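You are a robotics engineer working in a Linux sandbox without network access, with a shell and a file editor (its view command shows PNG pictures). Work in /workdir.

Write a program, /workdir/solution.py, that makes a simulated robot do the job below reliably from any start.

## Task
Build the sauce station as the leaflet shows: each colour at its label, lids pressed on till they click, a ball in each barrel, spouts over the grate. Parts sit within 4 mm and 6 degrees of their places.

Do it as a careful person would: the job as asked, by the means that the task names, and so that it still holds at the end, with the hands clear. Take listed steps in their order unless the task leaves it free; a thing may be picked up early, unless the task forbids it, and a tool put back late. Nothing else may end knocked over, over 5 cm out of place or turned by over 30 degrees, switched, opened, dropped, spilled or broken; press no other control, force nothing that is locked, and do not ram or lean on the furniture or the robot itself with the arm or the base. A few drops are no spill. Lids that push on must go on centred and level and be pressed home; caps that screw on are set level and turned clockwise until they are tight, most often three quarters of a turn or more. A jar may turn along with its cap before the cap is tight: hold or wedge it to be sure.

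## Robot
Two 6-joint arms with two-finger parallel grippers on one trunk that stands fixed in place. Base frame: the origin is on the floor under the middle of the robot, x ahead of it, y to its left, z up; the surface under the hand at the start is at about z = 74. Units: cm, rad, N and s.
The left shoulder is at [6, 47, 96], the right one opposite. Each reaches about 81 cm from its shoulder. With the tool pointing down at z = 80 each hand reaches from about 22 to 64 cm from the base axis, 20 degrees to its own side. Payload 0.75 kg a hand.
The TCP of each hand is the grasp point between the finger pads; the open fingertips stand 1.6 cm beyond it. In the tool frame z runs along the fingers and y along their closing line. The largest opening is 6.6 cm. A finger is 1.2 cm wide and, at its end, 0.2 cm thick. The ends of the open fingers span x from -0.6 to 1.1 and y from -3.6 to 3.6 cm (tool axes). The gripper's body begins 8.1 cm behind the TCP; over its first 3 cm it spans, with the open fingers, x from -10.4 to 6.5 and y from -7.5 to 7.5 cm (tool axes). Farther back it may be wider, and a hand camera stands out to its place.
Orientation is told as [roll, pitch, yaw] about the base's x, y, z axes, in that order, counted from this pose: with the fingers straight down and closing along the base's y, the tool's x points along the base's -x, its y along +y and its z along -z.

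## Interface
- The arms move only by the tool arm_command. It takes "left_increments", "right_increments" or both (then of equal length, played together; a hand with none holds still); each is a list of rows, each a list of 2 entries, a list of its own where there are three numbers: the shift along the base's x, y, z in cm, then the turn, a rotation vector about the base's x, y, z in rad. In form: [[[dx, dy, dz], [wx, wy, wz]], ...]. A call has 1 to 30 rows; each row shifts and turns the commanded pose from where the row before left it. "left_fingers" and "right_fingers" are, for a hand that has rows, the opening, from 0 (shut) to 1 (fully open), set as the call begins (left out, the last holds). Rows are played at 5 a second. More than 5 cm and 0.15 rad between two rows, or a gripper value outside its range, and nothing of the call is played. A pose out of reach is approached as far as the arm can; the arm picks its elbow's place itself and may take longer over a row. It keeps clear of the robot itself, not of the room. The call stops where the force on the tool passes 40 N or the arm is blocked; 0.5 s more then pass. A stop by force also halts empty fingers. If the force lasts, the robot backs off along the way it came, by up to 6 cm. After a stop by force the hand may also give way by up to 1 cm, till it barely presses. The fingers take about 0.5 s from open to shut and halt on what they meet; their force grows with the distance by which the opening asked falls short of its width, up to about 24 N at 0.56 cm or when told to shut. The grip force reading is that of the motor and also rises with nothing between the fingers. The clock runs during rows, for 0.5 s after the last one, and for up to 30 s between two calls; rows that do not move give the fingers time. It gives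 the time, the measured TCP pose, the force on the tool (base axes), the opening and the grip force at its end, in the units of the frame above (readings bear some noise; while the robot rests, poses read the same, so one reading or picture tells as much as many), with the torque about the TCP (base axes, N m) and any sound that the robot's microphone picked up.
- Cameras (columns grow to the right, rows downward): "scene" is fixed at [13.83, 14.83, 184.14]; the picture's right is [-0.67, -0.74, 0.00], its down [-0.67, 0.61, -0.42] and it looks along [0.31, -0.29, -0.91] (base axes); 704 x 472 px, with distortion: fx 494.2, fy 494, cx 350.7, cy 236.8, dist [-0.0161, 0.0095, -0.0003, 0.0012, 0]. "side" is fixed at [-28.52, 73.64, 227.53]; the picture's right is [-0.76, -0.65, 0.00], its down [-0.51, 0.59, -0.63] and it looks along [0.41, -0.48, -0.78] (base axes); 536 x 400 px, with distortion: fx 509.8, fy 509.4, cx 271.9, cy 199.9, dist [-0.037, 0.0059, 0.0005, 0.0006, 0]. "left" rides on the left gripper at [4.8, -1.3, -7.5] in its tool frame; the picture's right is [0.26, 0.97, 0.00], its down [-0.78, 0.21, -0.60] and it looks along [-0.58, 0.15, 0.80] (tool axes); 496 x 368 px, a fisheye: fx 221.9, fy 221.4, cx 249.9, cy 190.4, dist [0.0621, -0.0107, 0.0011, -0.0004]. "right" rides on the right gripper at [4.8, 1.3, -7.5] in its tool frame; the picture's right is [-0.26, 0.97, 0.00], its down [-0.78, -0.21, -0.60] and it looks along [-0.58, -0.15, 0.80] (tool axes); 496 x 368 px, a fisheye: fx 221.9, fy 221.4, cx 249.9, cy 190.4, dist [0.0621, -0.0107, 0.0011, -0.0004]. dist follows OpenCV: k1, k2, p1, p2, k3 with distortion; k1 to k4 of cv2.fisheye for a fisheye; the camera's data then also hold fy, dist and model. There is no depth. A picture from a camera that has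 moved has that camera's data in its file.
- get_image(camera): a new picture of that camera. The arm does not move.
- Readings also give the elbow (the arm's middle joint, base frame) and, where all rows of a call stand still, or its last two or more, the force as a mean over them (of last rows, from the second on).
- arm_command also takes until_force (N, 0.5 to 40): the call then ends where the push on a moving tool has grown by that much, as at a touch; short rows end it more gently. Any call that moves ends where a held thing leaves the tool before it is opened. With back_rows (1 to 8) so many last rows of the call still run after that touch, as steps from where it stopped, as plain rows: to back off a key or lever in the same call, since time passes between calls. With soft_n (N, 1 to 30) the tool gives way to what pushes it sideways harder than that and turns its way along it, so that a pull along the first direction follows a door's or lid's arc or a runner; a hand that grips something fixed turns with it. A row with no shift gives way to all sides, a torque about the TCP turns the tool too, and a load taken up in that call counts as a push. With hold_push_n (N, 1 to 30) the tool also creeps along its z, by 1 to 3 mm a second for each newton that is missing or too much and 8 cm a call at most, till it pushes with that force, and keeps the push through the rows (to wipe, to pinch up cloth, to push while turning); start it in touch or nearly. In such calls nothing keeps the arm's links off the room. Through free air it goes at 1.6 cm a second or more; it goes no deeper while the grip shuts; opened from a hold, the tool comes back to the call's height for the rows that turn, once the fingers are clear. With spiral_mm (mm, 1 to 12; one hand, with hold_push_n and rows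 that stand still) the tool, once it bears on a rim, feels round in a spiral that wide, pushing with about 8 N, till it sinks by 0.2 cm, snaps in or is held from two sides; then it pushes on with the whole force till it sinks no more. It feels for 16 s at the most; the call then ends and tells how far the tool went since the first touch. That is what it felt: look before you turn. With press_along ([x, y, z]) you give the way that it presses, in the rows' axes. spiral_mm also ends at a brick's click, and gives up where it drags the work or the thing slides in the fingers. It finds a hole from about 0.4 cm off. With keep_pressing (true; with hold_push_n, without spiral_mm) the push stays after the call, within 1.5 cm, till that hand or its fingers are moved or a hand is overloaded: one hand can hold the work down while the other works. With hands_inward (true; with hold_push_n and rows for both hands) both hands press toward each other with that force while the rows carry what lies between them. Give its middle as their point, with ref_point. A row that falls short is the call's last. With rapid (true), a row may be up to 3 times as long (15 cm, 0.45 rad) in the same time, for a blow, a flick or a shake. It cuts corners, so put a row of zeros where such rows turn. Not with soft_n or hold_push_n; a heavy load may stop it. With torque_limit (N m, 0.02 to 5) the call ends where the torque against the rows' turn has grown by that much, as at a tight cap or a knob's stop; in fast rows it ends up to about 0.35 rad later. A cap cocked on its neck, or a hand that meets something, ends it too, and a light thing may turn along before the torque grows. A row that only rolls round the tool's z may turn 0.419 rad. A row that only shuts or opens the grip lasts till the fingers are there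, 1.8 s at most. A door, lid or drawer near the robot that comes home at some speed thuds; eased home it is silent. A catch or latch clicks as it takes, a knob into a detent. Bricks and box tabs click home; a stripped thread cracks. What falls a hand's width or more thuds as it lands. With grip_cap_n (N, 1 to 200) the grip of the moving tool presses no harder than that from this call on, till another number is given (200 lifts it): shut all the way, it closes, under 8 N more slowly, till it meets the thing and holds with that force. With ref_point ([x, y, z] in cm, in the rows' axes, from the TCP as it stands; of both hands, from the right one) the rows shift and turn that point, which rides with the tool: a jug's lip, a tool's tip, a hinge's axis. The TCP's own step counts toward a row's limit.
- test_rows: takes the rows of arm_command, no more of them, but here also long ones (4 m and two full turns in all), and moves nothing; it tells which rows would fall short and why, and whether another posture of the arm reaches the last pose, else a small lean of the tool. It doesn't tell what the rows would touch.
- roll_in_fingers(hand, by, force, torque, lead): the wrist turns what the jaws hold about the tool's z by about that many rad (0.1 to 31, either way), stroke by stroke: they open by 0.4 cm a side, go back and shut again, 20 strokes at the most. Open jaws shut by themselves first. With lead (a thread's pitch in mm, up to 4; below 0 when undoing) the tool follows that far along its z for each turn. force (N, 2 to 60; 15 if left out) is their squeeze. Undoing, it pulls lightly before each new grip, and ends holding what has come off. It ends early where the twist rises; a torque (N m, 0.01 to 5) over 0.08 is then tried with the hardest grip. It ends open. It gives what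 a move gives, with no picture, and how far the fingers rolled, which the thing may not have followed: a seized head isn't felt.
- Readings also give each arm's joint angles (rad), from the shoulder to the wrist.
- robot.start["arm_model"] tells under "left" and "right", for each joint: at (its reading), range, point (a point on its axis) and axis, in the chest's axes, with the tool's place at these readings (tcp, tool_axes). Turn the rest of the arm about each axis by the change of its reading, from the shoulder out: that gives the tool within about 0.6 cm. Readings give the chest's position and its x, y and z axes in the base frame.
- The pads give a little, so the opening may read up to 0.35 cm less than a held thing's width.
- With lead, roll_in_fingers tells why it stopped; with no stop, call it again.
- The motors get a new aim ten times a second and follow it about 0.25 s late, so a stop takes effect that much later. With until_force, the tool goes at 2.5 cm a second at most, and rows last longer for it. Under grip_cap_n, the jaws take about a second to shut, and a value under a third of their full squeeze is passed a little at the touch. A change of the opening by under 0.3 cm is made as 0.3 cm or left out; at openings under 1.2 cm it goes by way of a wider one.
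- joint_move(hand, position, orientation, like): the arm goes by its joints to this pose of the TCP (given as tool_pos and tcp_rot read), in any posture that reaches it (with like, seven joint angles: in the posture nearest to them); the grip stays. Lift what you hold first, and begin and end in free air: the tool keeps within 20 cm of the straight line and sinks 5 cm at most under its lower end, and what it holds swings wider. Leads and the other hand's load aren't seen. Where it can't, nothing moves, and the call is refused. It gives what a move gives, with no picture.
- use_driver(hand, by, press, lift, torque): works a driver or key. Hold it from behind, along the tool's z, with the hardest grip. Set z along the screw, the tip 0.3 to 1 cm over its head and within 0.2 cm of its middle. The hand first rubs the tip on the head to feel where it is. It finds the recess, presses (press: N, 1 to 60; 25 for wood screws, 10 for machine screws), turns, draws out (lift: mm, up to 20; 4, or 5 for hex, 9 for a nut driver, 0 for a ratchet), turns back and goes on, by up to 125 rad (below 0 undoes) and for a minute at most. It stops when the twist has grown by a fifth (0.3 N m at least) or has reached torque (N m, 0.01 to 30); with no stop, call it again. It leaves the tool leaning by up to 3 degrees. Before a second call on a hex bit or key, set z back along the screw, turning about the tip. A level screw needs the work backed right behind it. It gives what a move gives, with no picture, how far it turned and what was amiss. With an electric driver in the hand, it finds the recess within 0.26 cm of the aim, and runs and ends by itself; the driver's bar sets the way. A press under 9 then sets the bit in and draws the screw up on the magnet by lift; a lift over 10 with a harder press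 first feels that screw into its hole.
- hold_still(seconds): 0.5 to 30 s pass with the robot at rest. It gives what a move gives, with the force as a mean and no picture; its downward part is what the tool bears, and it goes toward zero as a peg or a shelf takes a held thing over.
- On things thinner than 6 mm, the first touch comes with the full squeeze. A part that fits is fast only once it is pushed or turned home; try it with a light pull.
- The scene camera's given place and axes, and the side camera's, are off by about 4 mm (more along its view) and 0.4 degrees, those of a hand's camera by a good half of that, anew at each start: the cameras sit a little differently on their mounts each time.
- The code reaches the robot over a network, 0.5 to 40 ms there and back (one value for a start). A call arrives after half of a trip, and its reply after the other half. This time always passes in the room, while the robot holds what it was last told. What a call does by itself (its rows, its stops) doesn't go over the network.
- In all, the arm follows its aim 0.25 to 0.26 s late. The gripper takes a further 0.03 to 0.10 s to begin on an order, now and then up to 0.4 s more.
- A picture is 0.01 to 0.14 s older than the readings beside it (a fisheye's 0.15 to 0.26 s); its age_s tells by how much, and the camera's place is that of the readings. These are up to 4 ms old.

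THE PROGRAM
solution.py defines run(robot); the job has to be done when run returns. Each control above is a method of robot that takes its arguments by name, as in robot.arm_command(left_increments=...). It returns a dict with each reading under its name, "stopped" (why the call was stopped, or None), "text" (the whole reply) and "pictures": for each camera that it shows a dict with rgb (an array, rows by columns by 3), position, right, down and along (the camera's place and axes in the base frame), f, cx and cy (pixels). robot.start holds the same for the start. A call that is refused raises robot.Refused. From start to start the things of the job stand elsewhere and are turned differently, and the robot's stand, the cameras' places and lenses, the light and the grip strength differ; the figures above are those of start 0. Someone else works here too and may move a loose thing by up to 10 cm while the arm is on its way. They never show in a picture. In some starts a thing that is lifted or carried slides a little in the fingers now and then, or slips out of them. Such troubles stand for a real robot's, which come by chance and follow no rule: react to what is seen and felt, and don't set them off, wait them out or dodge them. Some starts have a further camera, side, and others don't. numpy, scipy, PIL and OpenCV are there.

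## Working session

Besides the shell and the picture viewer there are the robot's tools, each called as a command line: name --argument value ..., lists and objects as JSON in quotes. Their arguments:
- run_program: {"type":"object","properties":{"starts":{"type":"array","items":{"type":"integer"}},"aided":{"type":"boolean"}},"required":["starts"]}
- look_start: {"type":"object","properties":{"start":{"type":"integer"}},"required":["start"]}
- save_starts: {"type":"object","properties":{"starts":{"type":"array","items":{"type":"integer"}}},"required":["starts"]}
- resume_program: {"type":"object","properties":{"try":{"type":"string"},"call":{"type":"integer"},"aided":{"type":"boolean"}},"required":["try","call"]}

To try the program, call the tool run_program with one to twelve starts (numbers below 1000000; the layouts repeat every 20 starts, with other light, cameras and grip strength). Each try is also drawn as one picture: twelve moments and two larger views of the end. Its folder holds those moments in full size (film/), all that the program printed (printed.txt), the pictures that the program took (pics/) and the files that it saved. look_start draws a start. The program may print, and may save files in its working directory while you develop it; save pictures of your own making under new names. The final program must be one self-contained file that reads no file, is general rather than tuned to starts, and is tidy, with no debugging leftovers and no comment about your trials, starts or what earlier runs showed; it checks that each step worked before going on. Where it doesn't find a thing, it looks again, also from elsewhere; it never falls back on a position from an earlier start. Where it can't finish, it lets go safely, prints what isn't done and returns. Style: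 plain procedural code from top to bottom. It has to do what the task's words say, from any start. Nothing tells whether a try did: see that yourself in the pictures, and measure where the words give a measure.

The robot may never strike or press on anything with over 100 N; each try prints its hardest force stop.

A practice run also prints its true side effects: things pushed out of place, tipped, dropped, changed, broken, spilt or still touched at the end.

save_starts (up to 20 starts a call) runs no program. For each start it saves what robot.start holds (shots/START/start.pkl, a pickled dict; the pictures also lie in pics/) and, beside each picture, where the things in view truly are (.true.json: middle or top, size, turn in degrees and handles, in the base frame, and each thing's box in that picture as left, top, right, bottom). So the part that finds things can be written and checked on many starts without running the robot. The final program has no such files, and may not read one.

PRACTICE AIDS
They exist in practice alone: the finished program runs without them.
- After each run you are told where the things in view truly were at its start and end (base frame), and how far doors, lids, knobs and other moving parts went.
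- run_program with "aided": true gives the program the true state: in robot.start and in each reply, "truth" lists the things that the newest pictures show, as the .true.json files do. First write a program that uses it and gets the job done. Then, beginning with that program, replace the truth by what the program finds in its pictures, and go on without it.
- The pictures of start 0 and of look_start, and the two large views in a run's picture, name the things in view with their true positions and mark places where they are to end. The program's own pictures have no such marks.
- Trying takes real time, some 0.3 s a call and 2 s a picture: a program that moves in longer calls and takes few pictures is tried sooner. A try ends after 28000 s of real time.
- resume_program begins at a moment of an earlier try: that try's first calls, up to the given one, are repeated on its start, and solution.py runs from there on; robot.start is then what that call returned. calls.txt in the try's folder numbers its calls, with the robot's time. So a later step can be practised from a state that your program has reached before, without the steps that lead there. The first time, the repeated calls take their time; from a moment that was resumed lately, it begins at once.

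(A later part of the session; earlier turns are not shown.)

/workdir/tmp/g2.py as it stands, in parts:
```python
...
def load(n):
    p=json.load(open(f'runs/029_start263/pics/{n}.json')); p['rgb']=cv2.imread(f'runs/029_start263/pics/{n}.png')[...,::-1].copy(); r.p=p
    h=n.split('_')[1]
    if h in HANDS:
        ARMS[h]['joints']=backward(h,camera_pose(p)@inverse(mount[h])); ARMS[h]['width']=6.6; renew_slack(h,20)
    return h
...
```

run_program --starts '[400,401,402,403,404,405,406,407,408,409,410,411]'

```text
start 400: the program ran to its end; ended at 1373 s after 778 calls; force stops 0; side effects: none; picture: runs/044_start400/film.png
truly, at the start (base frame, cm): sauce station middle [50.4, -8.9, 77.3], turned -95.0 degrees; brown sauce jar middle [59.7, 12.4, 79.4], turned -93.0 degrees; pump barrel middle [44.5, -30.9, 80.4], turned -87.0 degrees; valve ball middle [41.5, 29.1, 75.2], turned -93.0 degrees; pump spring middle [37.0, -31.8, 76.6], turned -87.0 degrees; brown plunger middle [55.8, -43.6, 79.1], turned -87.0 degrees; yellow sauce jar middle [60.6, 29.8, 79.4], turned -93.0 degrees; pump barrel middle [44.8, -37.5, 80.4], turned -87.0 degrees; valve ball middle [41.2, 22.1, 75.2], turned -93.0 degrees; pump spring middle [37.4, -38.2, 76.6], turned -87.0 degrees; yellow plunger middle [55.1, -30.4, 79.1], turned -87.0 degrees; red sauce jar middle [60.1, 21.1, 79.4], turned -93.0 degrees; pump barrel middle [45.1, -44.1, 80.4], turned -87.0 degrees; valve ball middle [40.8, 15.1, 75.2], turned -93.0 degrees; pump spring middle [37.7, -44.5, 76.6], turned -87.0 degrees; red plunger middle [55.4, -37.0, 79.1], turned -87.0 degrees
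truly, at the end (base frame, cm): sauce station middle [39.2, -6.6, 77.3], turned -89.0 degrees; brown sauce jar middle [42.1, 2.0, 80.2], turned -108.0 degrees; pump barrel middle [42.5, -6.6, 82.4], turned -57.0 degrees; pump spring middle [42.1, 2.1, 88.9], turned -120.0 degrees; brown plunger middle [39.1, 2.0, 88.4], turned -88.0 degrees; yellow sauce jar middle [42.4, -6.5, 80.2], turned -149.0 degrees; pump barrel middle [42.1, 2.1, 82.4], turned -79.0 degrees; pump spring middle [42.5, -6.6, 88.8], turned -66.0 degrees; yellow plunger middle [39.4, -6.7, 88.3], turned -88.0 degrees; red sauce jar middle [42.6, -15.2, 80.2], turned -151.0 degrees; pump barrel middle [42.6, -15.3, 82.5], turned -50.0 degrees; pump spring middle [42.7, -15.2, 89.0], turned -54.0 degrees; red plunger middle [39.6, -15.3, 88.5], turned -89.0 degrees; drip grate middle [34.6, -6.9, 76.1], turned 92.0 degrees; brown pump lid middle [42.1, 2.0, 85.4], turned 72.0 degrees; yellow pump lid middle [42.4, -6.5, 85.3], turned 90.0 degrees
The sauce station is built.

start 401: the program ran to its end; ended at 1416 s after 847 calls; force stops 0; side effects: none; picture: runs/044_start401/film.png
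truly, at the start (base frame, cm): sauce station middle [43.6, -4.4, 77.3], turned -88.0 degrees; brown sauce jar middle [53.8, 17.5, 79.4], turned -90.0 degrees; pump barrel middle [40.7, -24.7, 80.4], turned -87.0 degrees; valve ball middle [34.8, 33.2, 75.2], turned -90.0 degrees; pump spring middle [33.2, -25.7, 76.6], turned -87.0 degrees; brown plunger middle [52.0, -37.3, 79.1], turned -87.0 degrees; yellow sauce jar middle [53.8, 34.9, 79.4], turned -90.0 degrees; pump barrel middle [41.0, -31.3, 80.4], turned -87.0 degrees; valve ball middle [34.8, 26.2, 75.2], turned -90.0 degrees; pump spring middle [33.5, -32.1, 76.6], turned -87.0 degrees; yellow plunger middle [51.3, -24.1, 79.1], turned -87.0 degrees; red sauce jar middle [53.8, 26.2, 79.4], turned -90.0 degrees; pump barrel middle [41.4, -37.9, 80.4], turned -87.0 degrees; valve ball middle [34.8, 19.2, 75.2], turned -90.0 degrees; pump spring middle [33.9, -38.4, 76.6], turned -87.0 degrees; red plunger middle [51.6, -30.7, 79.1], turned -87.0 degrees
truly, at the end (base frame, cm): sauce station middle [36.2, -2.3, 77.3], turned -86.0 degrees; brown sauce jar middle [38.7, 6.5, 80.2], turned -107.0 degrees; pump barrel middle [39.5, -2.1, 82.4], turned -68.0 degrees; pump spring middle [38.7, 6.7, 88.9], turned -119.0 degrees; brown plunger middle [35.7, 6.3, 88.4], turned -85.0 degrees; yellow sauce jar middle [39.5, -2.1, 80.2], turned -137.0 degrees; pump barrel middle [38.7, 6.6, 82.4], turned -87.0 degrees; pump spring middle [39.5, -2.2, 88.9], turned -68.0 degrees; yellow plunger middle [36.5, -2.4, 88.4], turned -86.0 degrees; red sauce jar middle [40.0, -10.5, 80.2], turned -76.0 degrees; pump barrel middle [40.1, -10.5, 82.4], turned -58.0 degrees; pump spring middle [40.0, -10.6, 88.9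], turned -64.0 degrees; red plunger middle [37.1, -10.7, 88.4], turned -86.0 degrees; drip grate middle [31.6, -2.5, 76.1], turned 94.0 degrees; brown pump lid middle [38.7, 6.5, 85.4], turned 158.0 degrees; yellow pump lid middle [39.5, -2.1, 85.4], turned 93.0 degrees
The sauce station is built.

start 402: the program ran to its end; ended at 1549 s after 827 calls; force stops 0; side effects: none; picture: runs/044_start402/film.png
truly, at the start (base frame, cm): sauce station middle [54.0, -8.5, 77.3], turned -150.0 degrees; brown sauce jar middle [58.8, 12.5, 79.4], turned -90.0 degrees; pump barrel middle [49.0, -27.3, 80.4], turned -92.0 degrees; valve ball middle [39.8, 28.2, 75.2], turned -90.0 degrees; pump spring middle [41.5, -27.5, 76.6], turned -92.0 degrees; brown plunger middle [59.2, -40.8, 79.1], turned -92.0 degrees; yellow sauce jar middle [58.8, 29.9, 79.4], turned -90.0 degrees; pump barrel middle [48.8, -33.9, 80.4], turned -92.0 degrees; valve ball middle [39.8, 21.2, 75.2], turned -90.0 degrees; pump spring middle [41.3, -33.9, 76.6], turned -92.0 degrees; yellow plunger middle [59.6, -27.7, 79.1], turned -92.0 degrees; red sauce jar middle [58.8, 21.2, 79.4], turned -90.0 degrees; pump barrel middle [48.5, -40.5, 80.4], turned -92.0 degrees; valve ball middle [39.8, 14.2, 75.2], turned -90.0 degrees; pump spring middle [41.1, -40.3, 76.6], turned -92.0 degrees; red plunger middle [59.4, -34.2, 79.1], turned -92.0 degrees
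truly, at the end (base frame, cm): sauce station middle [40.6, -6.9, 77.3], turned -89.0 degrees; brown sauce jar middle [43.7, 1.8, 80.2], turned -110.0 degrees; pump barrel middle [43.9, -15.4, 82.4], turned -79.0 degrees; valve ball middle [43.9, -6.8, 78.4], turned -37.0 degrees; pump spring middle [43.9, 1.8, 88.9], turned -120.0 degrees; brown plunger middle [40.8, 1.7, 88.4], turned -88.0 degrees; yellow sauce jar middle [43.9, -6.9, 80.2], turned -139.0 degrees; pump barrel middle [43.8, 1.8, 82.4], turned -28.0 degrees; valve ball middle [43.9, -15.4, 78.4], turned -110.0 degrees; pump spring middle [43.8, -6.8, 88.9], turned -69.0 degrees; yellow plunger middle [40.8, -6.8, 88.4], turned -90.0 degrees; red sauce jar middle [44.0, -15.5, 80.2], turned -150.0 degrees; pump barrel middle [43.8, -6.8, 82.4], turned -51.0 degrees; valve ball middle [43.9, 1.7, 78.4], turned -101.0 degrees; pump spring middle [43.9, -15.5, 88.9], turned -65.0 degrees; red plunger middle [40.9, -15.4, 88.4], turned -89.0 degrees
The sauce station is built.

start 403: the program ran to its end; ended at 1553 s after 850 calls; force stops 0; side effects: none; picture: runs/044_start403/film.png
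truly, at the start (base frame, cm): sauce station middle [53.5, -4.0, 77.3], turned 84.0 degrees; brown sauce jar middle [60.5, 18.4, 79.4], turned -90.0 degrees; pump barrel middle [44.9, -24.5, 80.4], turned -90.0 degrees; valve ball middle [41.5, 34.1, 75.2], turned -90.0 degrees; pump spring middle [37.4, -25.0, 76.6], turned -90.0 degrees; brown plunger middle [55.6, -37.6, 79.1], turned -90.0 degrees; yellow sauce jar middle [60.5, 35.8, 79.4], turned -90.0 degrees; pump barrel middle [45.0, -31.1, 80.4], turned -90.0 degrees; valve ball middle [41.5, 27.1, 75.2], turned -90.0 degrees; pump spring middle [37.5, -31.4, 76.6], turned -90.0 degrees; yellow plunger middle [55.5, -24.4, 79.1], turned -90.0 degrees; red sauce jar middle [60.5, 27.1, 79.4], turned -90.0 degrees; pump barrel middle [45.0, -37.7, 80.4], turned -90.0 degrees; valve ball middle [41.5, 20.1, 75.2], turned -90.0 degrees; pump spring middle [37.5, -37.8, 76.6], turned -90.0 degrees; red plunger middle [55.6, -31.0, 79.1], turned -90.0 degrees
truly, at the end (base frame, cm): sauce station middle [44.4, -4.9, 77.3], turned -3.0 degrees; brown sauce jar middle [36.1, -1.3, 80.2], turned -113.0 degrees; pump barrel middle [44.6, -1.8, 82.4], turned -73.0 degrees; valve ball middle [36.2, -1.2, 78.4], turned -126.0 degrees; pump spring middle [53.3, -2.3, 88.9], turned -129.0 degrees; brown plunger middle [36.1, -4.3, 88.4], turned -3.0 degrees; yellow sauce jar middle [44.7, -1.8, 80.2], turned -135.0 degrees; pump barrel middle [53.3, -2.3, 82.4], turned -103.0 degrees; valve ball middle [53.3, -2.3, 78.4], turned -95.0 degrees; pump spring middle [44.6, -1.9, 88.9], turned -117.0 degrees; yellow plunger middle [44.4, -4.9, 88.4], turned -4.0 degrees; red sauce jar middle [53.3, -2.3, 80.2],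 turned -55.0 degrees; pump barrel middle [36.2, -1.2, 82.4], turned -45.0 degrees; valve ball middle [44.6, -1.9, 78.4], turned -104.0 degrees; pump spring middle [36.2, -1.3, 88.9], turned -46.0 degrees; red plunger middle [53.1, -5.3, 88.4], turned -4.0 degrees
The sauce station is built.

start 404: the program ran to its end; ended at 1513 s after 821 calls; force stops 0; side effects: none; picture: runs/044_start404/film.png
truly, at the start (base frame, cm): sauce station middle [56.3, -4.6, 77.3], turned 91.0 degrees; brown sauce jar middle [61.9, 17.9, 79.4], turned -89.0 degrees; pump barrel middle [48.0, -26.2, 80.4], turned -95.0 degrees; valve ball middle [42.7, 33.4, 75.2], turned -89.0 degrees; pump spring middle [40.5, -26.0, 76.6], turned -95.0 degrees; brown plunger middle [57.3, -40.3, 79.1], turned -95.0 degrees; yellow sauce jar middle [61.7, 35.3, 79.4], turned -89.0 degrees; pump barrel middle [47.4, -32.8, 80.4], turned -95.0 degrees; valve ball middle [42.8, 26.4, 75.2], turned -89.0 degrees; pump spring middle [39.9, -32.4, 76.6], turned -95.0 degrees; yellow plunger middle [58.5, -27.2, 79.1], turned -95.0 degrees; red sauce jar middle [61.8, 26.6, 79.4], turned -89.0 degrees; pump barrel middle [46.8, -39.3, 80.4], turned -95.0 degrees; valve ball middle [42.9, 19.4, 75.2], turned -89.0 degrees; pump spring middle [39.3, -38.8, 76.6], turned -95.0 degrees; red plunger middle [57.9, -33.8, 79.1], turned -95.0 degrees
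truly, at the end (base frame, cm): sauce station middle [46.5, -4.4, 77.3], turned -3.0 degrees; brown sauce jar middle [38.1, -0.8, 80.2], turned -122.0 degrees; pump barrel middle [46.7, -1.3, 82.4], turned -62.0 degrees; pump spring middle [55.3, -1.6, 88.9], turned -130.0 degrees; brown plunger middle [38.1, -4.0, 88.4], turned -2.0 degrees; yellow sauce jar middle [46.7, -1.2, 80.2], turned -133.0 degrees; pump barrel middle [55.2, -1.7, 82.4], turned -42.0 degrees; pump spring middle [46.7, -1.3, 88.9], turned -19.0 degrees; yellow plunger middle [46.5, -4.3, 88.4], turned -3.0 degrees; red sauce jar middle [55.3, -1.6, 80.2], turned -61.0 degrees; pump barrel middle [38.1, -0.9, 82.4], turned -52.0 degrees; pump spring middle [38.2, -1.0, 88.9], turned -51.0 degrees; red plunger middle [55.0, -4.8, 88.4], turned -4.0 degrees; drip grate middle [46.4, -8.9, 76.1], turned -3.0 degrees; brown pump lid middle [38.1, -0.8, 85.4], turned 47.0 degrees; yellow pump lid middle [46.7, -1.2, 85.4], turned 89.0 degrees
The sauce station is built.

start 405: the program ran to its end; ended at 1447 s after 841 calls; force stops 0; side effects: none; picture: runs/044_start405/film.png
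truly, at the start (base frame, cm): sauce station middle [57.2, -2.6, 77.3], turned -90.0 degrees; brown sauce jar middle [66.8, 18.2, 79.4], turned -89.0 degrees; pump barrel middle [55.0, -21.5, 80.4], turned -88.0 degrees; valve ball middle [47.5, 33.6, 75.2], turned -89.0 degrees; pump spring middle [47.6, -22.2, 76.6], turned -88.0 degrees; brown plunger middle [66.0, -34.4, 79.1], turned -88.0 degrees; yellow sauce jar middle [66.5, 35.6, 79.4], turned -89.0 degrees; pump barrel middle [55.2, -28.1, 80.4], turned -88.0 degrees; valve ball middle [47.7, 26.6, 75.2], turned -89.0 degrees; pump spring middle [47.7, -28.6, 76.6], turned -88.0 degrees; yellow plunger middle [65.7, -21.2, 79.1], turned -88.0 degrees; red sauce jar middle [66.7, 26.9, 79.4], turned -89.0 degrees; pump barrel middle [55.4, -34.7, 80.4], turned -88.0 degrees; valve ball middle [47.8, 19.6, 75.2], turned -89.0 degrees; pump spring middle [47.9, -35.0, 76.6], turned -88.0 degrees; red plunger middle [65.8, -27.8, 79.1], turned -88.0 degrees
truly, at the end (base frame, cm): sauce station middle [47.7, -1.5, 77.3], turned -88.0 degrees; brown sauce jar middle [50.5, 7.2, 80.2], turned -98.0 degrees; pump barrel middle [50.8, -1.3, 82.4], turned -79.0 degrees; valve ball middle [50.6, 7.3, 78.4], turned -112.0 degrees; pump spring middle [50.6, 7.1, 88.9], turned -123.0 degrees; brown plunger middle [47.6, 7.0, 88.4], turned -86.0 degrees; yellow sauce jar middle [50.9, -1.4, 80.2], turned -128.0 degrees; pump barrel middle [51.3, -9.9, 82.4], turned -68.0 degrees; valve ball middle [50.9, -1.3, 78.4], turned -113.0 degrees; yellow plunger middle [47.8, -1.5, 88.4], turned -87.0 degrees; red sauce jar middle [51.2, -9.9, 80.2], turned -126.0 degrees; pump barrel middle [50.6, 7.2, 82.4], turned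 -88.0 degrees; valve ball middle [51.4, -10.0, 78.4], turned -123.0 degrees; pump spring middle [51.4, -9.9, 88.9], turned -71.0 degrees; red plunger middle [48.3, -10.0, 88.4], turned -88.0 degrees; drip grate middle [43.0, -1.5, 76.1], turned 92.0 degrees
The sauce station is built.

start 406: the program ran to its end; ended at 1420 s after 784 calls; force stops 0; side effects: none; picture: runs/044_start406/film.png
truly, at the start (base frame, cm): sauce station middle [48.7, -9.1, 77.3], turned -86.0 degrees; brown sauce jar middle [59.0, 11.9, 79.4], turned -95.0 degrees; pump barrel middle [49.5, -30.2, 80.4], turned -96.0 degrees; valve ball middle [41.3, 29.0, 75.2], turned -95.0 degrees; pump spring middle [42.0, -29.9, 76.6], turned -96.0 degrees; brown plunger middle [58.8, -44.4, 79.1], turned -96.0 degrees; yellow sauce jar middle [60.3, 29.2, 79.4], turned -95.0 degrees; pump barrel middle [48.9, -36.7, 80.4], turned -96.0 degrees; valve ball middle [40.7, 22.1, 75.2], turned -95.0 degrees; pump spring middle [41.4, -36.3, 76.6], turned -96.0 degrees; yellow plunger middle [60.1, -31.2, 79.1], turned -96.0 degrees; red sauce jar middle [59.7, 20.6, 79.4], turned -95.0 degrees; pump barrel middle [48.2, -43.3, 80.4], turned -96.0 degrees; valve ball middle [40.2, 15.1, 75.2], turned -95.0 degrees; pump spring middle [40.8, -42.7, 76.6], turned -96.0 degrees; red plunger middle [59.5, -37.8, 79.1], turned -96.0 degrees
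truly, at the end (base frame, cm): sauce station middle [41.6, -6.6, 77.3], turned -89.0 degrees; brown sauce jar middle [44.6, 2.1, 80.2], turned -108.0 degrees; pump barrel middle [45.0, -15.1, 82.5], turned -78.0 degrees; valve ball middle [44.5, 2.0, 78.4], turned -118.0 degrees; pump spring middle [44.5, 2.1, 88.9], turned -116.0 degrees; brown plunger middle [41.6, 2.0, 88.4], turned -88.0 degrees; yellow sauce jar middle [44.8, -6.6, 80.2], turned -159.0 degrees; pump barrel middle [44.5, 2.1, 82.4], turned -80.0 degrees; valve ball middle [44.7, -6.6, 78.4], turned -113.0 degrees; pump spring middle [44.7, -6.6, 88.9], turned -69.0 degrees; yellow plunger middle [41.8, -6.6, 88.4], turned -88.0 degrees; red sauce jar middle [45.0, -15.1, 80.2], turned -149.0 degrees; pump barrel middle [44.8, -6.5, 82.4], turned -49.0 degrees; valve ball middle [45.0, -15.1, 78.5], turned -125.0 degrees; pump spring middle [45.1, -15.1, 89.0], turned -61.0 degrees; red plunger middle [42.0, -15.1, 88.5], turned -89.0 degrees
The sauce station is built.

start 407: the program ran to its end; ended at 1457 s after 808 calls; force stops 0; side effects: none; picture: runs/044_start407/film.png
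truly, at the start (base frame, cm): sauce station middle [50.2, -3.7, 77.3], turned 139.0 degrees; brown sauce jar middle [53.8, 17.5, 79.4], turned -90.0 degrees; pump barrel middle [46.1, -24.9, 80.4], turned -90.0 degrees; valve ball middle [34.8, 33.2, 75.2], turned -90.0 degrees; pump spring middle [38.6, -25.4, 76.6], turned -90.0 degrees; brown plunger middle [56.8, -38.0, 79.1], turned -90.0 degrees; yellow sauce jar middle [53.8, 34.9, 79.4], turned -90.0 degrees; pump barrel middle [46.1, -31.5, 80.4], turned -90.0 degrees; valve ball middle [34.8, 26.2, 75.2], turned -90.0 degrees; pump spring middle [38.6, -31.8, 76.6], turned -90.0 degrees; yellow plunger middle [56.7, -24.8, 79.1], turned -90.0 degrees; red sauce jar middle [53.8, 26.2, 79.4], turned -90.0 degrees; pump barrel middle [46.1, -38.1, 80.4], turned -90.0 degrees; valve ball middle [34.8, 19.2, 75.2], turned -90.0 degrees; pump spring middle [38.6, -38.2, 76.6], turned -90.0 degrees; red plunger middle [56.8, -31.4, 79.1], turned -90.0 degrees
truly, at the end (base frame, cm): sauce station middle [44.5, -3.2, 77.3], turned -6.0 degrees; brown sauce jar middle [36.3, 0.9, 80.2], turned -116.0 degrees; pump barrel middle [44.9, -0.1, 82.4], turned -56.0 degrees; pump spring middle [53.5, -0.9, 89.0], turned -121.0 degrees; brown plunger middle [36.1, -2.2, 88.4], turned -6.0 degrees; yellow sauce jar middle [44.9, -0.1, 80.2], turned -126.0 degrees; pump barrel middle [53.4, -1.0, 82.5], turned -36.0 degrees; valve ball middle [53.4, -1.0, 78.5], turned -81.0 degrees; pump spring middle [44.9, -0.2, 88.9], turned -19.0 degrees; yellow plunger middle [44.5, -3.2, 88.4], turned -7.0 degrees; red sauce jar middle [53.4, -1.0, 80.2], turned -66.0 degrees; pump barrel middle [36.4, 0.8, 82.4], turned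 -48.0 degrees; valve ball middle [44.9, -0.2, 78.4], turned -108.0 degrees; pump spring middle [36.4, 0.9, 88.9], turned -53.0 degrees; red plunger middle [53.1, -4.1, 88.5], turned -7.0 degrees; drip grate middle [44.0, -7.9, 76.1], turned -6.0 degrees
The sauce station is built.

start 408: the program ran to its end; ended at 1303 s after 710 calls; force stops 0; side effects: none; picture: runs/044_start408/film.png
truly, at the start (base frame, cm): sauce station middle [46.7, -3.8, 77.3], turned -89.0 degrees; brown sauce jar middle [54.3, 16.9, 79.4], turned -89.0 degrees; pump barrel middle [42.3, -26.5, 80.4], turned -94.0 degrees; valve ball middle [35.0, 32.3, 75.2], turned -89.0 degrees; pump spring middle [34.8, -26.5, 76.6], turned -94.0 degrees; brown plunger middle [52.1, -40.4, 79.1], turned -94.0 degrees; yellow sauce jar middle [54.0, 34.3, 79.4], turned -89.0 degrees; pump barrel middle [41.9, -33.1, 80.4], turned -94.0 degrees; valve ball middle [35.1, 25.3, 75.2], turned -89.0 degrees; pump spring middle [34.4, -32.9, 76.6], turned -94.0 degrees; yellow plunger middle [53.0, -27.2, 79.1], turned -94.0 degrees; red sauce jar middle [54.1, 25.6, 79.4], turned -89.0 degrees; pump barrel middle [41.5, -39.7, 80.4], turned -94.0 degrees; valve ball middle [35.2, 18.3, 75.2], turned -89.0 degrees; pump spring middle [34.0, -39.3, 76.6], turned -94.0 degrees; red plunger middle [52.5, -33.8, 79.1], turned -94.0 degrees
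truly, at the end (base frame, cm): sauce station middle [36.6, -4.0, 77.3], turned -90.0 degrees; brown sauce jar middle [39.7, 4.6, 80.2], turned -110.0 degrees; pump barrel middle [39.8, -4.0, 82.4], turned -63.0 degrees; valve ball middle [39.6, 4.5, 78.4], turned -110.0 degrees; pump spring middle [39.6, 4.5, 88.9], turned -126.0 degrees; brown plunger middle [36.6, 4.5, 88.4], turned -89.0 degrees; yellow sauce jar middle [39.9, -4.0, 80.2], turned -139.0 degrees; pump barrel middle [39.7, 4.6, 82.4], turned -28.0 degrees; valve ball middle [39.9, -4.0, 78.4], turned -113.0 degrees; pump spring middle [39.9, -4.1, 88.9], turned -70.0 degrees; yellow plunger middle [36.8, -4.0, 88.4], turned -89.0 degrees; red sauce jar middle [39.9, -12.6, 80.2], turned -76.0 degrees; pump barrel middle [40.0, -12.6, 82.4], turned -68.0 degrees; pump spring middle [39.9, -12.6, 88.9], turned -57.0 degrees; red plunger middle [36.9, -12.6, 88.4], turned -90.0 degrees; drip grate middle [31.9, -4.0, 76.1], turned 90.0 degrees
The sauce station is built.

start 409: the program ran to its end; ended at 1728 s after 939 calls; force stops 0; side effects: none; picture: runs/044_start409/film.png
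truly, at the start (base frame, cm): sauce station middle [41.9, -14.2, 77.3], turned 166.0 degrees; brown sauce jar middle [51.0, 6.3, 79.4], turned -95.0 degrees; pump barrel middle [40.0, -33.1, 80.4], turned -90.0 degrees; valve ball middle [33.3, 23.5, 75.2], turned -95.0 degrees; pump spring middle [32.5, -33.6, 76.6], turned -90.0 degrees; brown plunger middle [50.6, -46.4, 79.1], turned -90.0 degrees; yellow sauce jar middle [52.4, 23.7, 79.4], turned -95.0 degrees; pump barrel middle [40.0, -39.7, 80.4], turned -90.0 degrees; valve ball middle [32.7, 16.5, 75.2], turned -95.0 degrees; pump spring middle [32.5, -40.0, 76.6], turned -90.0 degrees; yellow plunger middle [50.7, -33.2, 79.1], turned -90.0 degrees; red sauce jar middle [51.7, 15.0, 79.4], turned -95.0 degrees; pump barrel middle [36.9, -46.0, 80.4], turned -93.0 degrees; valve ball middle [32.2, 9.5, 75.2], turned -95.0 degrees; pump spring middle [32.4, -46.4, 76.6], turned -90.0 degrees; red plunger middle [50.6, -39.8, 79.1], turned -90.0 degrees
truly, at the end (base frame, cm): sauce station middle [44.1, -7.8, 77.3], turned 0.0 degrees; brown sauce jar middle [35.6, -4.6, 80.2], turned -111.0 degrees; pump barrel middle [35.7, -4.6, 82.4], turned -49.0 degrees; valve ball middle [52.7, -4.6, 78.5], turned -110.0 degrees; pump spring middle [52.7, -4.6, 89.0], turned -129.0 degrees; brown plunger middle [35.7, -7.6, 88.4], turned 0.0 degrees; yellow sauce jar middle [44.2, -4.6, 80.2], turned -109.0 degrees; pump barrel middle [52.7, -4.6, 82.5], turned -96.0 degrees; valve ball middle [44.2, -4.6, 78.4], turned -83.0 degrees; pump spring middle [44.2, -4.6, 88.9], turned -95.0 degrees; yellow plunger middle [44.1, -7.6, 88.4], turned 0.0 degrees; red sauce jar middle [52.8, -4.7, 80.2], turned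 -70.0 degrees; pump barrel middle [44.2, -4.6, 82.4], turned -53.0 degrees; valve ball middle [35.7, -4.6, 78.4], turned -106.0 degrees; pump spring middle [35.7, -4.6, 88.9], turned -56.0 degrees; red plunger middle [52.7, -7.6, 88.5], turned -2.0 degrees
The sauce station is built.

start 410: the program ran to its end; ended at 1411 s after 829 calls; force stops 0; side effects: none; picture: runs/044_start410/film.png
truly, at the start (base frame, cm): sauce station middle [43.7, -4.5, 77.3], turned -86.0 degrees; brown sauce jar middle [48.8, 17.5, 79.4], turned -90.0 degrees; pump barrel middle [37.1, -25.5, 80.4], turned -84.0 degrees; valve ball middle [29.8, 33.2, 75.2], turned -90.0 degrees; pump spring middle [29.7, -26.8, 76.6], turned -84.0 degrees; brown plunger middle [49.1, -37.4, 79.1], turned -84.0 degrees; yellow sauce jar middle [48.8, 34.9, 79.4], turned -90.0 degrees; pump barrel middle [37.8, -32.0, 80.4], turned -84.0 degrees; valve ball middle [29.8, 26.2, 75.2], turned -90.0 degrees; pump spring middle [30.4, -33.2, 76.6], turned -84.0 degrees; yellow plunger middle [47.6, -24.3, 79.1], turned -84.0 degrees; red sauce jar middle [48.8, 26.2, 79.4], turned -90.0 degrees; pump barrel middle [38.5, -38.6, 80.4], turned -84.0 degrees; valve ball middle [29.8, 19.2, 75.2], turned -90.0 degrees; pump spring middle [31.1, -39.5, 76.6], turned -84.0 degrees; red plunger middle [48.4, -30.9, 79.1], turned -84.0 degrees
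truly, at the end (base frame, cm): sauce station middle [39.0, -3.4, 77.3], turned -85.0 degrees; brown sauce jar middle [41.4, 5.4, 80.2], turned -113.0 degrees; pump barrel middle [43.0, -11.8, 82.4], turned -75.0 degrees; valve ball middle [41.4, 5.4, 78.5], turned -107.0 degrees; pump spring middle [41.3, 5.4, 89.0], turned -123.0 degrees; brown plunger middle [38.3, 5.0, 88.5], turned -83.0 degrees; yellow sauce jar middle [42.2, -3.1, 80.2], turned -145.0 degrees; pump barrel middle [41.4, 5.3, 82.5], turned -83.0 degrees; valve ball middle [42.3, -3.1, 78.4], turned -105.0 degrees; pump spring middle [42.3, -3.0, 88.9], turned -94.0 degrees; yellow plunger middle [39.3, -3.3, 88.4], turned -85.0 degrees; red sauce jar middle [42.9, -11.7, 80.2], turned -74.0 degrees; pump barrel middle [42.2, -3.1, 82.4], turned -56.0 degrees; valve ball middle [43.0, -11.8, 78.4], turned -97.0 degrees; pump spring middle [43.1, -11.7, 88.9], turned -58.0 degrees; red plunger middle [40.0, -12.1, 88.4], turned -85.0 degrees
The sauce station is built.

start 411: the program ran to its end; ended at 1318 s after 749 calls; force stops 0; side effects: none; picture: runs/044_start411/film.png
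truly, at the start (base frame, cm): sauce station middle [41.3, -3.7, 77.3], turned -96.0 degrees; brown sauce jar middle [56.2, 17.2, 79.4], turned -91.0 degrees; pump barrel middle [42.5, -26.6, 80.4], turned -97.0 degrees; valve ball middle [37.4, 33.1, 75.2], turned -91.0 degrees; pump spring middle [35.0, -26.2, 76.6], turned -97.0 degrees; brown plunger middle [51.4, -41.1, 79.1], turned -97.0 degrees; yellow sauce jar middle [56.4, 34.6, 79.4], turned -91.0 degrees; pump barrel middle [41.6, -33.2, 80.4], turned -97.0 degrees; valve ball middle [37.3, 26.1, 75.2], turned -91.0 degrees; pump spring middle [34.2, -32.6, 76.6], turned -97.0 degrees; yellow plunger middle [53.0, -28.0, 79.1], turned -97.0 degrees; red sauce jar middle [56.3, 25.9, 79.4], turned -91.0 degrees; pump barrel middle [40.8, -39.7, 80.4], turned -97.0 degrees; valve ball middle [37.3, 19.1, 75.2], turned -91.0 degrees; pump spring middle [33.4, -38.9, 76.6], turned -97.0 degrees; red plunger middle [52.2, -34.5, 79.1], turned -97.0 degrees
truly, at the end (base frame, cm): sauce station middle [38.3, -3.1, 77.3], turned -83.0 degrees; brown sauce jar middle [40.5, 5.9, 80.2], turned -112.0 degrees; pump barrel middle [42.5, -11.2, 82.4], turned -83.0 degrees; valve ball middle [40.4, 6.0, 78.4], turned -122.0 degrees; pump spring middle [40.4, 6.0, 88.9], turned -124.0 degrees; brown plunger middle [37.4, 5.6, 88.4], turned -82.0 degrees; yellow sauce jar middle [41.5, -2.7, 80.2], turned -134.0 degrees; pump barrel middle [40.4, 6.0, 82.4], turned -95.0 degrees; valve ball middle [41.5, -2.6, 78.4], turned -115.0 degrees; pump spring middle [41.5, -2.7, 88.9], turned -70.0 degrees; yellow plunger middle [38.5, -3.0, 88.4], turned -83.0 degrees; red sauce jar middle [42.4, -11.2, 80.2],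 turned -82.0 degrees; pump barrel middle [41.5, -2.7, 82.4], turned -54.0 degrees; valve ball middle [42.6, -11.2, 78.4], turned -125.0 degrees; pump spring middle [42.4, -11.2, 88.8], turned -61.0 degrees; red plunger middle [39.4, -11.5, 88.3], turned -83.0 degrees
The sauce station is built.
```

```bash
cd /workdir; cat dev/ends.py; ./py dev/ends.py 044; cat dev/verify.py | head -60
```

```text
import sys,cv2,numpy as np,glob
# ends.py RUN [cols]: last film frame of each start, cropped round the brightest blob (the station)
ims=[]
for d in sorted(glob.glob(f'runs/{sys.argv[1]}_start*')):
    im=cv2.imread(sorted(glob.glob(d+'/film/*.png'))[-1]); g=im.min(2).astype(np.float32)
    sat=(im.max(2).astype(np.float32)-g)
    hsv=cv2.cvtColor(im,cv2.COLOR_BGR2HSV)
    red=((hsv[...,0]<6)|(hsv[...,0]>172))&(hsv[...,1]>110)&(hsv[...,2]>70)
    s=cv2.GaussianBlur((g>np.percentile(g,99)).astype(np.float32),(0,0),16)*(cv2.GaussianBlur(red.astype(np.float32),(0,0),25)+1e-4)
    y,x=np.unravel_index(s.argmax(),s.shape); h=62; k=380/(2*h)
    c=cv2.warpAffine(im,np.array([[k,0,190-k*x],[0,k,190-k*y]],float),(380,380),flags=cv2.INTER_CUBIC)
    cv2.putText(c,d.split('start')[-1],(4,18),0,.7,(0,255,255),2); ims.append(c)
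c=int(sys.argv[2]) if len(sys.argv)>2 else 4
while len(ims)%c: ims.append(np.zeros_like(ims[0]))
cv2.imwrite('tmp/a.png',np.vstack([np.hstack(ims[i:i+c]) for i in range(0,len(ims),c)]))
from tools import *
# last logged truth of every built part, in the station's frame (aided runs)
for d in sorted(glob.glob('/workdir/runs/'+sys.argv[1]+'*')):
    L=pickle.load(open(d+'/log.pkl','rb')); T=[e['reply'].get('truth',[]) for e in L['log'] if e['name']=='get_image']
    st=None; last={}
    for tt in T:
        for t in tt:
            if 'station' in t['name']: st=t
        for t in tt:
            if st and 'station' not in t['name']:
                p=apply(inverse(flat_pose(*st['centre'][:2],74,np.radians(st['yaw']))),t['centre']); h=int(np.clip(round(p[0]/8.6),-1,1))
                if abs(p[0]-8.6*h)<1.5 and abs(p[1])<6: last[t['name'].split()[-1],h]=(p,t['tilt'],t['name'],(t['yaw']-st['yaw']+90)%180-90)
    s=[]
    for k in('grate','jar','lid','barrel','ball','spring','plunger'):
        v=[last[k,h] for h in(-1,0,1) if (k,h) in last]
        s.append(f"{k[:3]}{len(v)} z{min(x[0][2] for x in v):.1f}-{max(x[0][2] for x in v):.1f}"+(' '+''.join(x[2][0] for x in v) if k in('jar','lid','plunger') else '')+(f" y{max(abs(x[3]) for x in v):.0f}" if k in('plunger','grate') else '')+(f" t{max(x[1] for x in v)}" if k!='ball' else '') if v else k[:3]+'?')
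    print(d[-3:],' | '.join(s))
```

View /workdir/tmp/a.png

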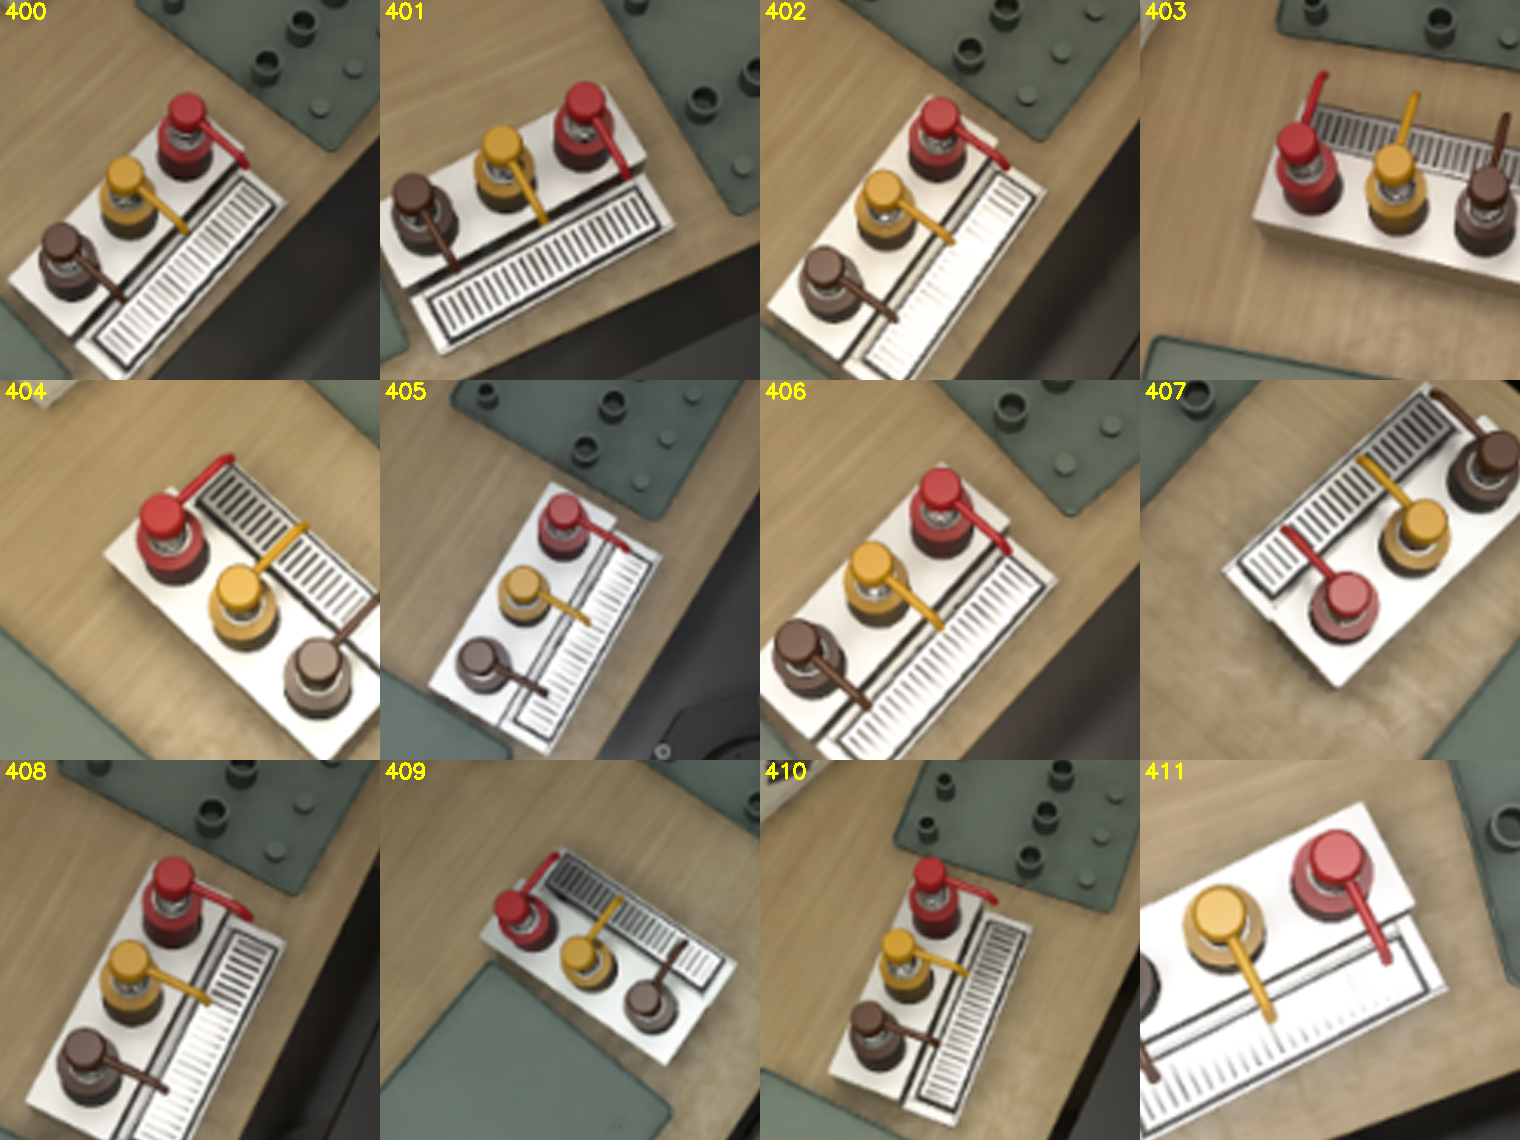

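```bash
cd /workdir && ls runs/044_start400 runs/044_start400/pics | head -30; ls runs/044_start400/pics | wc -l; head -5 runs/044_start400/calls.txt; grep -c . runs/044_start400/calls.txt; cat dev/heard.py | head -30; grep -io "snap[a-z]*\|click[a-z]*\|thud[a-z]*" runs/044_start400/calls.txt | sort | uniq -c
```

```text
runs/044_start400:
calls.txt
film
film.png
pics
printed.txt
solution.py

runs/044_start400/pics:
000_left.json
000_left.png
000_right.json
000_right.png
000_scene.json
000_scene.png
000_side.json
000_side.png
008_scene.json
008_scene.png
011_left.json
011_left.png
014_left.json
014_left.png
019_right.json
019_right.png
022_right.json
022_right.png
028_right.json
028_right.png
032_right.json
550
1 0.8 s joint_move
2 7.3 s arm_command
3 11.5 s arm_command
4 12.3 s joint_move
5 15.4 s arm_command
778
from tools import *
for r in sys.argv[1:]:
    L=loadrun(r); print(r,[(e['call'],e['reply']['heard']) for e in L['log'] if e['reply'].get('heard')])
```

View /workdir/runs/044_start407/film.png

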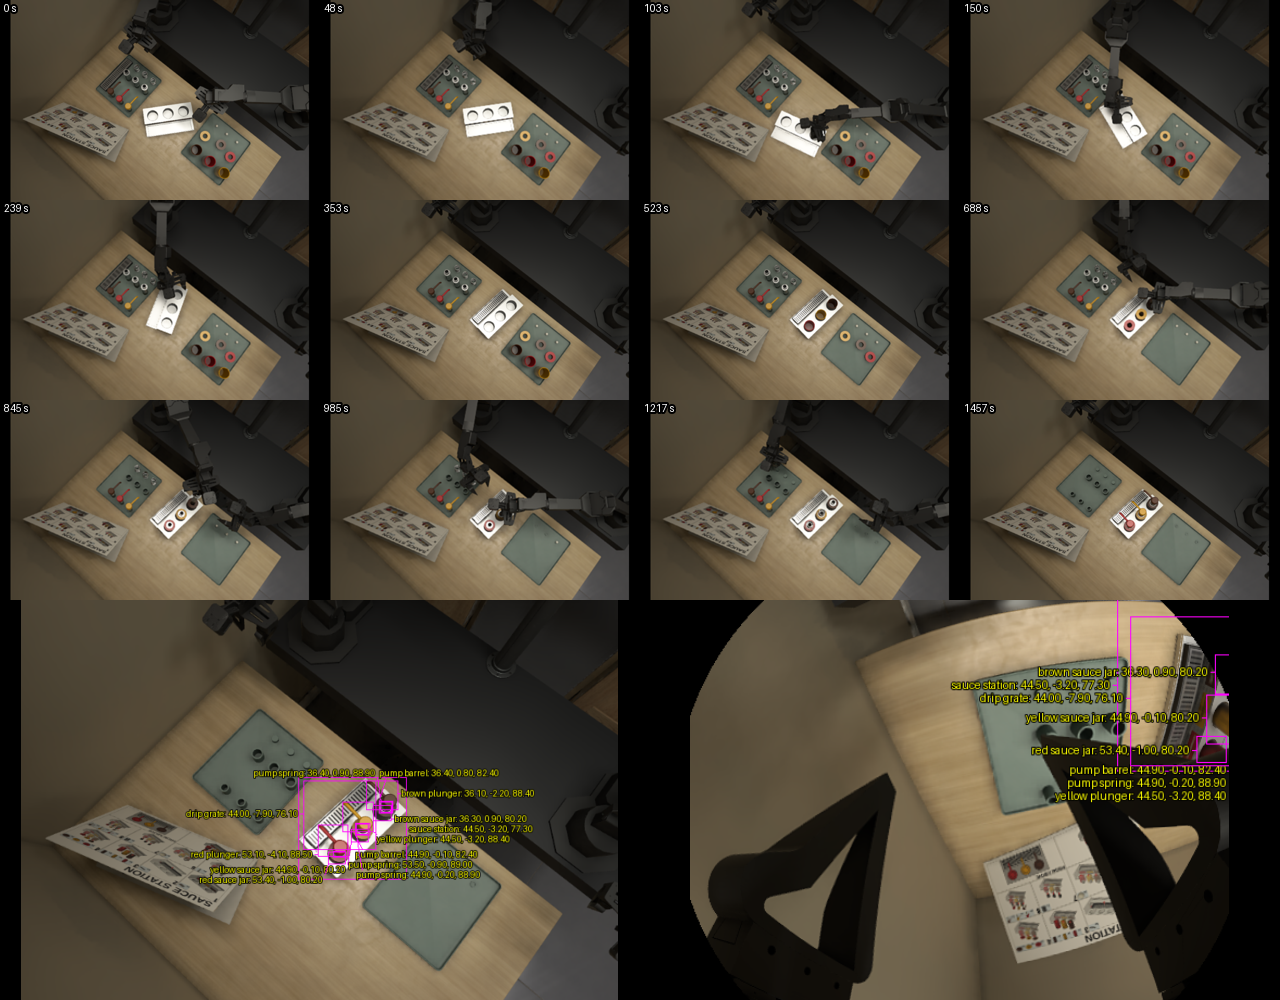

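```bash
cd /workdir && cat runs/044_start400/pics/011_left.json; grep -n "def overhead" -A14 solution.py; cat > dev/bores.py <<'EOF'
import sys,cv2,numpy as np,glob,json
# bores.py RUN: the pictures taken straight down a barrel, cropped round the vertical
rows=[]
for d in sorted(glob.glob(f'runs/{sys.argv[1]}_start*')):
    out=[]
    for f in sorted(glob.glob(d+'/pics/*_[lr]*.json'),key=lambda f:int(f.split('/')[-1].split('_')[0])):
        j=json.load(open(f)); out.append((f,j))
    print(d,len(out)); break
EOF
./py dev/bores.py 044
```

```text
{"position": [39.62, 27.65, 105.56], "right": [0.2624, 0.9649, 0.0088], "down": [0.7809, -0.2176, 0.5855], "along": [0.5668, -0.1467, -0.8106], "f": 221.9, "cx": 249.9, "cy": 190.4, "fy": 221.4, "dist": [0.0621, -0.0107, 0.0011, -0.0004], "model": "fisheye", "age_s": 0.203}1510:def overhead(hand, point):
1511-    """The posture that has the hand's camera straight over a point and a free sight of it; None if there is none."""
1512-    mount, options = NODES[hand + " camera"]["pose"], []
1513-    balls = hand_balls(hand, FULL_WIDTH)
1514-    ahead = balls[balls[:, 2] > mount[2, 3] + 1]
1515-    for tilt, roll, height in product(1.2 * TILTS, np.radians(np.arange(-150, 151, 15)), (11, 14)):
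1516-        turn = tool_turn(bearing(hand, point), tilt) @ spin(2, roll)
1517-        joints = joints_for(hand, pose(point + (0, 0, height) - turn @ mount[:3, 3], turn))
1518-        askew = np.pi - lean_of(turn @ mount[:3, :3])
1519-        free_sight = (np.hypot(*turn[:2] @ (ahead[:, :3] - mount[:3, 3]).T) > ahead[:, 3] + 0.7).all()
1520-        if joints is not None and askew < 0.68 and free_sight:
1521-            options.append((strain(joints) + 3 * askew ** 2 + 0.2 * roll ** 2 + 0.2 * height, joints))
1522-    gaps = least(clearances(hand, [joints for _, joints in options], FULL_WIDTH)) if options else []
1523-    return min((option for option, gap in zip(options, gaps) if gap > 1.2), key=lambda option: option[0], default=(0, None))[1]
1524-
runs/044_start400 265
```

```bash
cd /workdir && cat > dev/bores.py <<'EOF'
import sys,cv2,numpy as np,glob,json
# bores.py RUN: the pictures taken straight down a barrel (camera 11 or 14 cm over its top), cropped round the vertical
cells=[]
for d in sorted(glob.glob(f'runs/{sys.argv[1]}_start*')):
    calls={int(l.split()[0]):l.split()[-1] for l in open(d+'/calls.txt')}
    fs=sorted(glob.glob(d+'/pics/*_[lr]*.json'),key=lambda f:int(f.split('/')[-1].split('_')[0])); got=[]
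    for f in fs:
        n=int(f.split('/')[-1].split('_')[0]); j=json.load(open(f))
        if not 0.6*len(calls)<n<0.87*len(calls) or not 96<j['position'][2]<102 or j['along'][2]>-0.75: continue
        v=np.array([j[k][2] for k in('right','down','along')])*-1
        p=cv2.fisheye.projectPoints(v[None,None],np.zeros(3),np.zeros(3),np.array([[j['f'],0,j['cx']],[0,j['fy'],j['cy']],[0,0,1]]),np.array(j['dist']))[0][0,0]
        im=cv2.imread(f[:-4]+'png'); g=im.mean(2); x,y=p.astype(int)
        hsv=cv2.cvtColor(im,cv2.COLOR_BGR2HSV)
        c=cv2.warpAffine(im,np.array([[1.15,0,62-1.15*p[0]],[0,1.15,62-1.15*p[1]]]),(124,124),flags=cv2.INTER_CUBIC)
        cv2.putText(c,f"{d.split('start')[-1]}:{n}",(2,11),0,.38,(0,255,255),1); got.append(c)
    cells.append(got); print(d,len(got))
w=max(map(len,cells))
cv2.imwrite('tmp/a.png',np.vstack([np.hstack(g+[np.zeros((124,124,3),np.uint8)]*(w-len(g))) for g in cells]))
EOF
./py dev/bores.py 044
```

```text
runs/044_start400 3
runs/044_start401 6
runs/044_start402 6
runs/044_start403 2
runs/044_start404 3
runs/044_start405 3
runs/044_start406 3
runs/044_start407 5
runs/044_start408 5
runs/044_start409 5
runs/044_start410 5
runs/044_start411 6
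```

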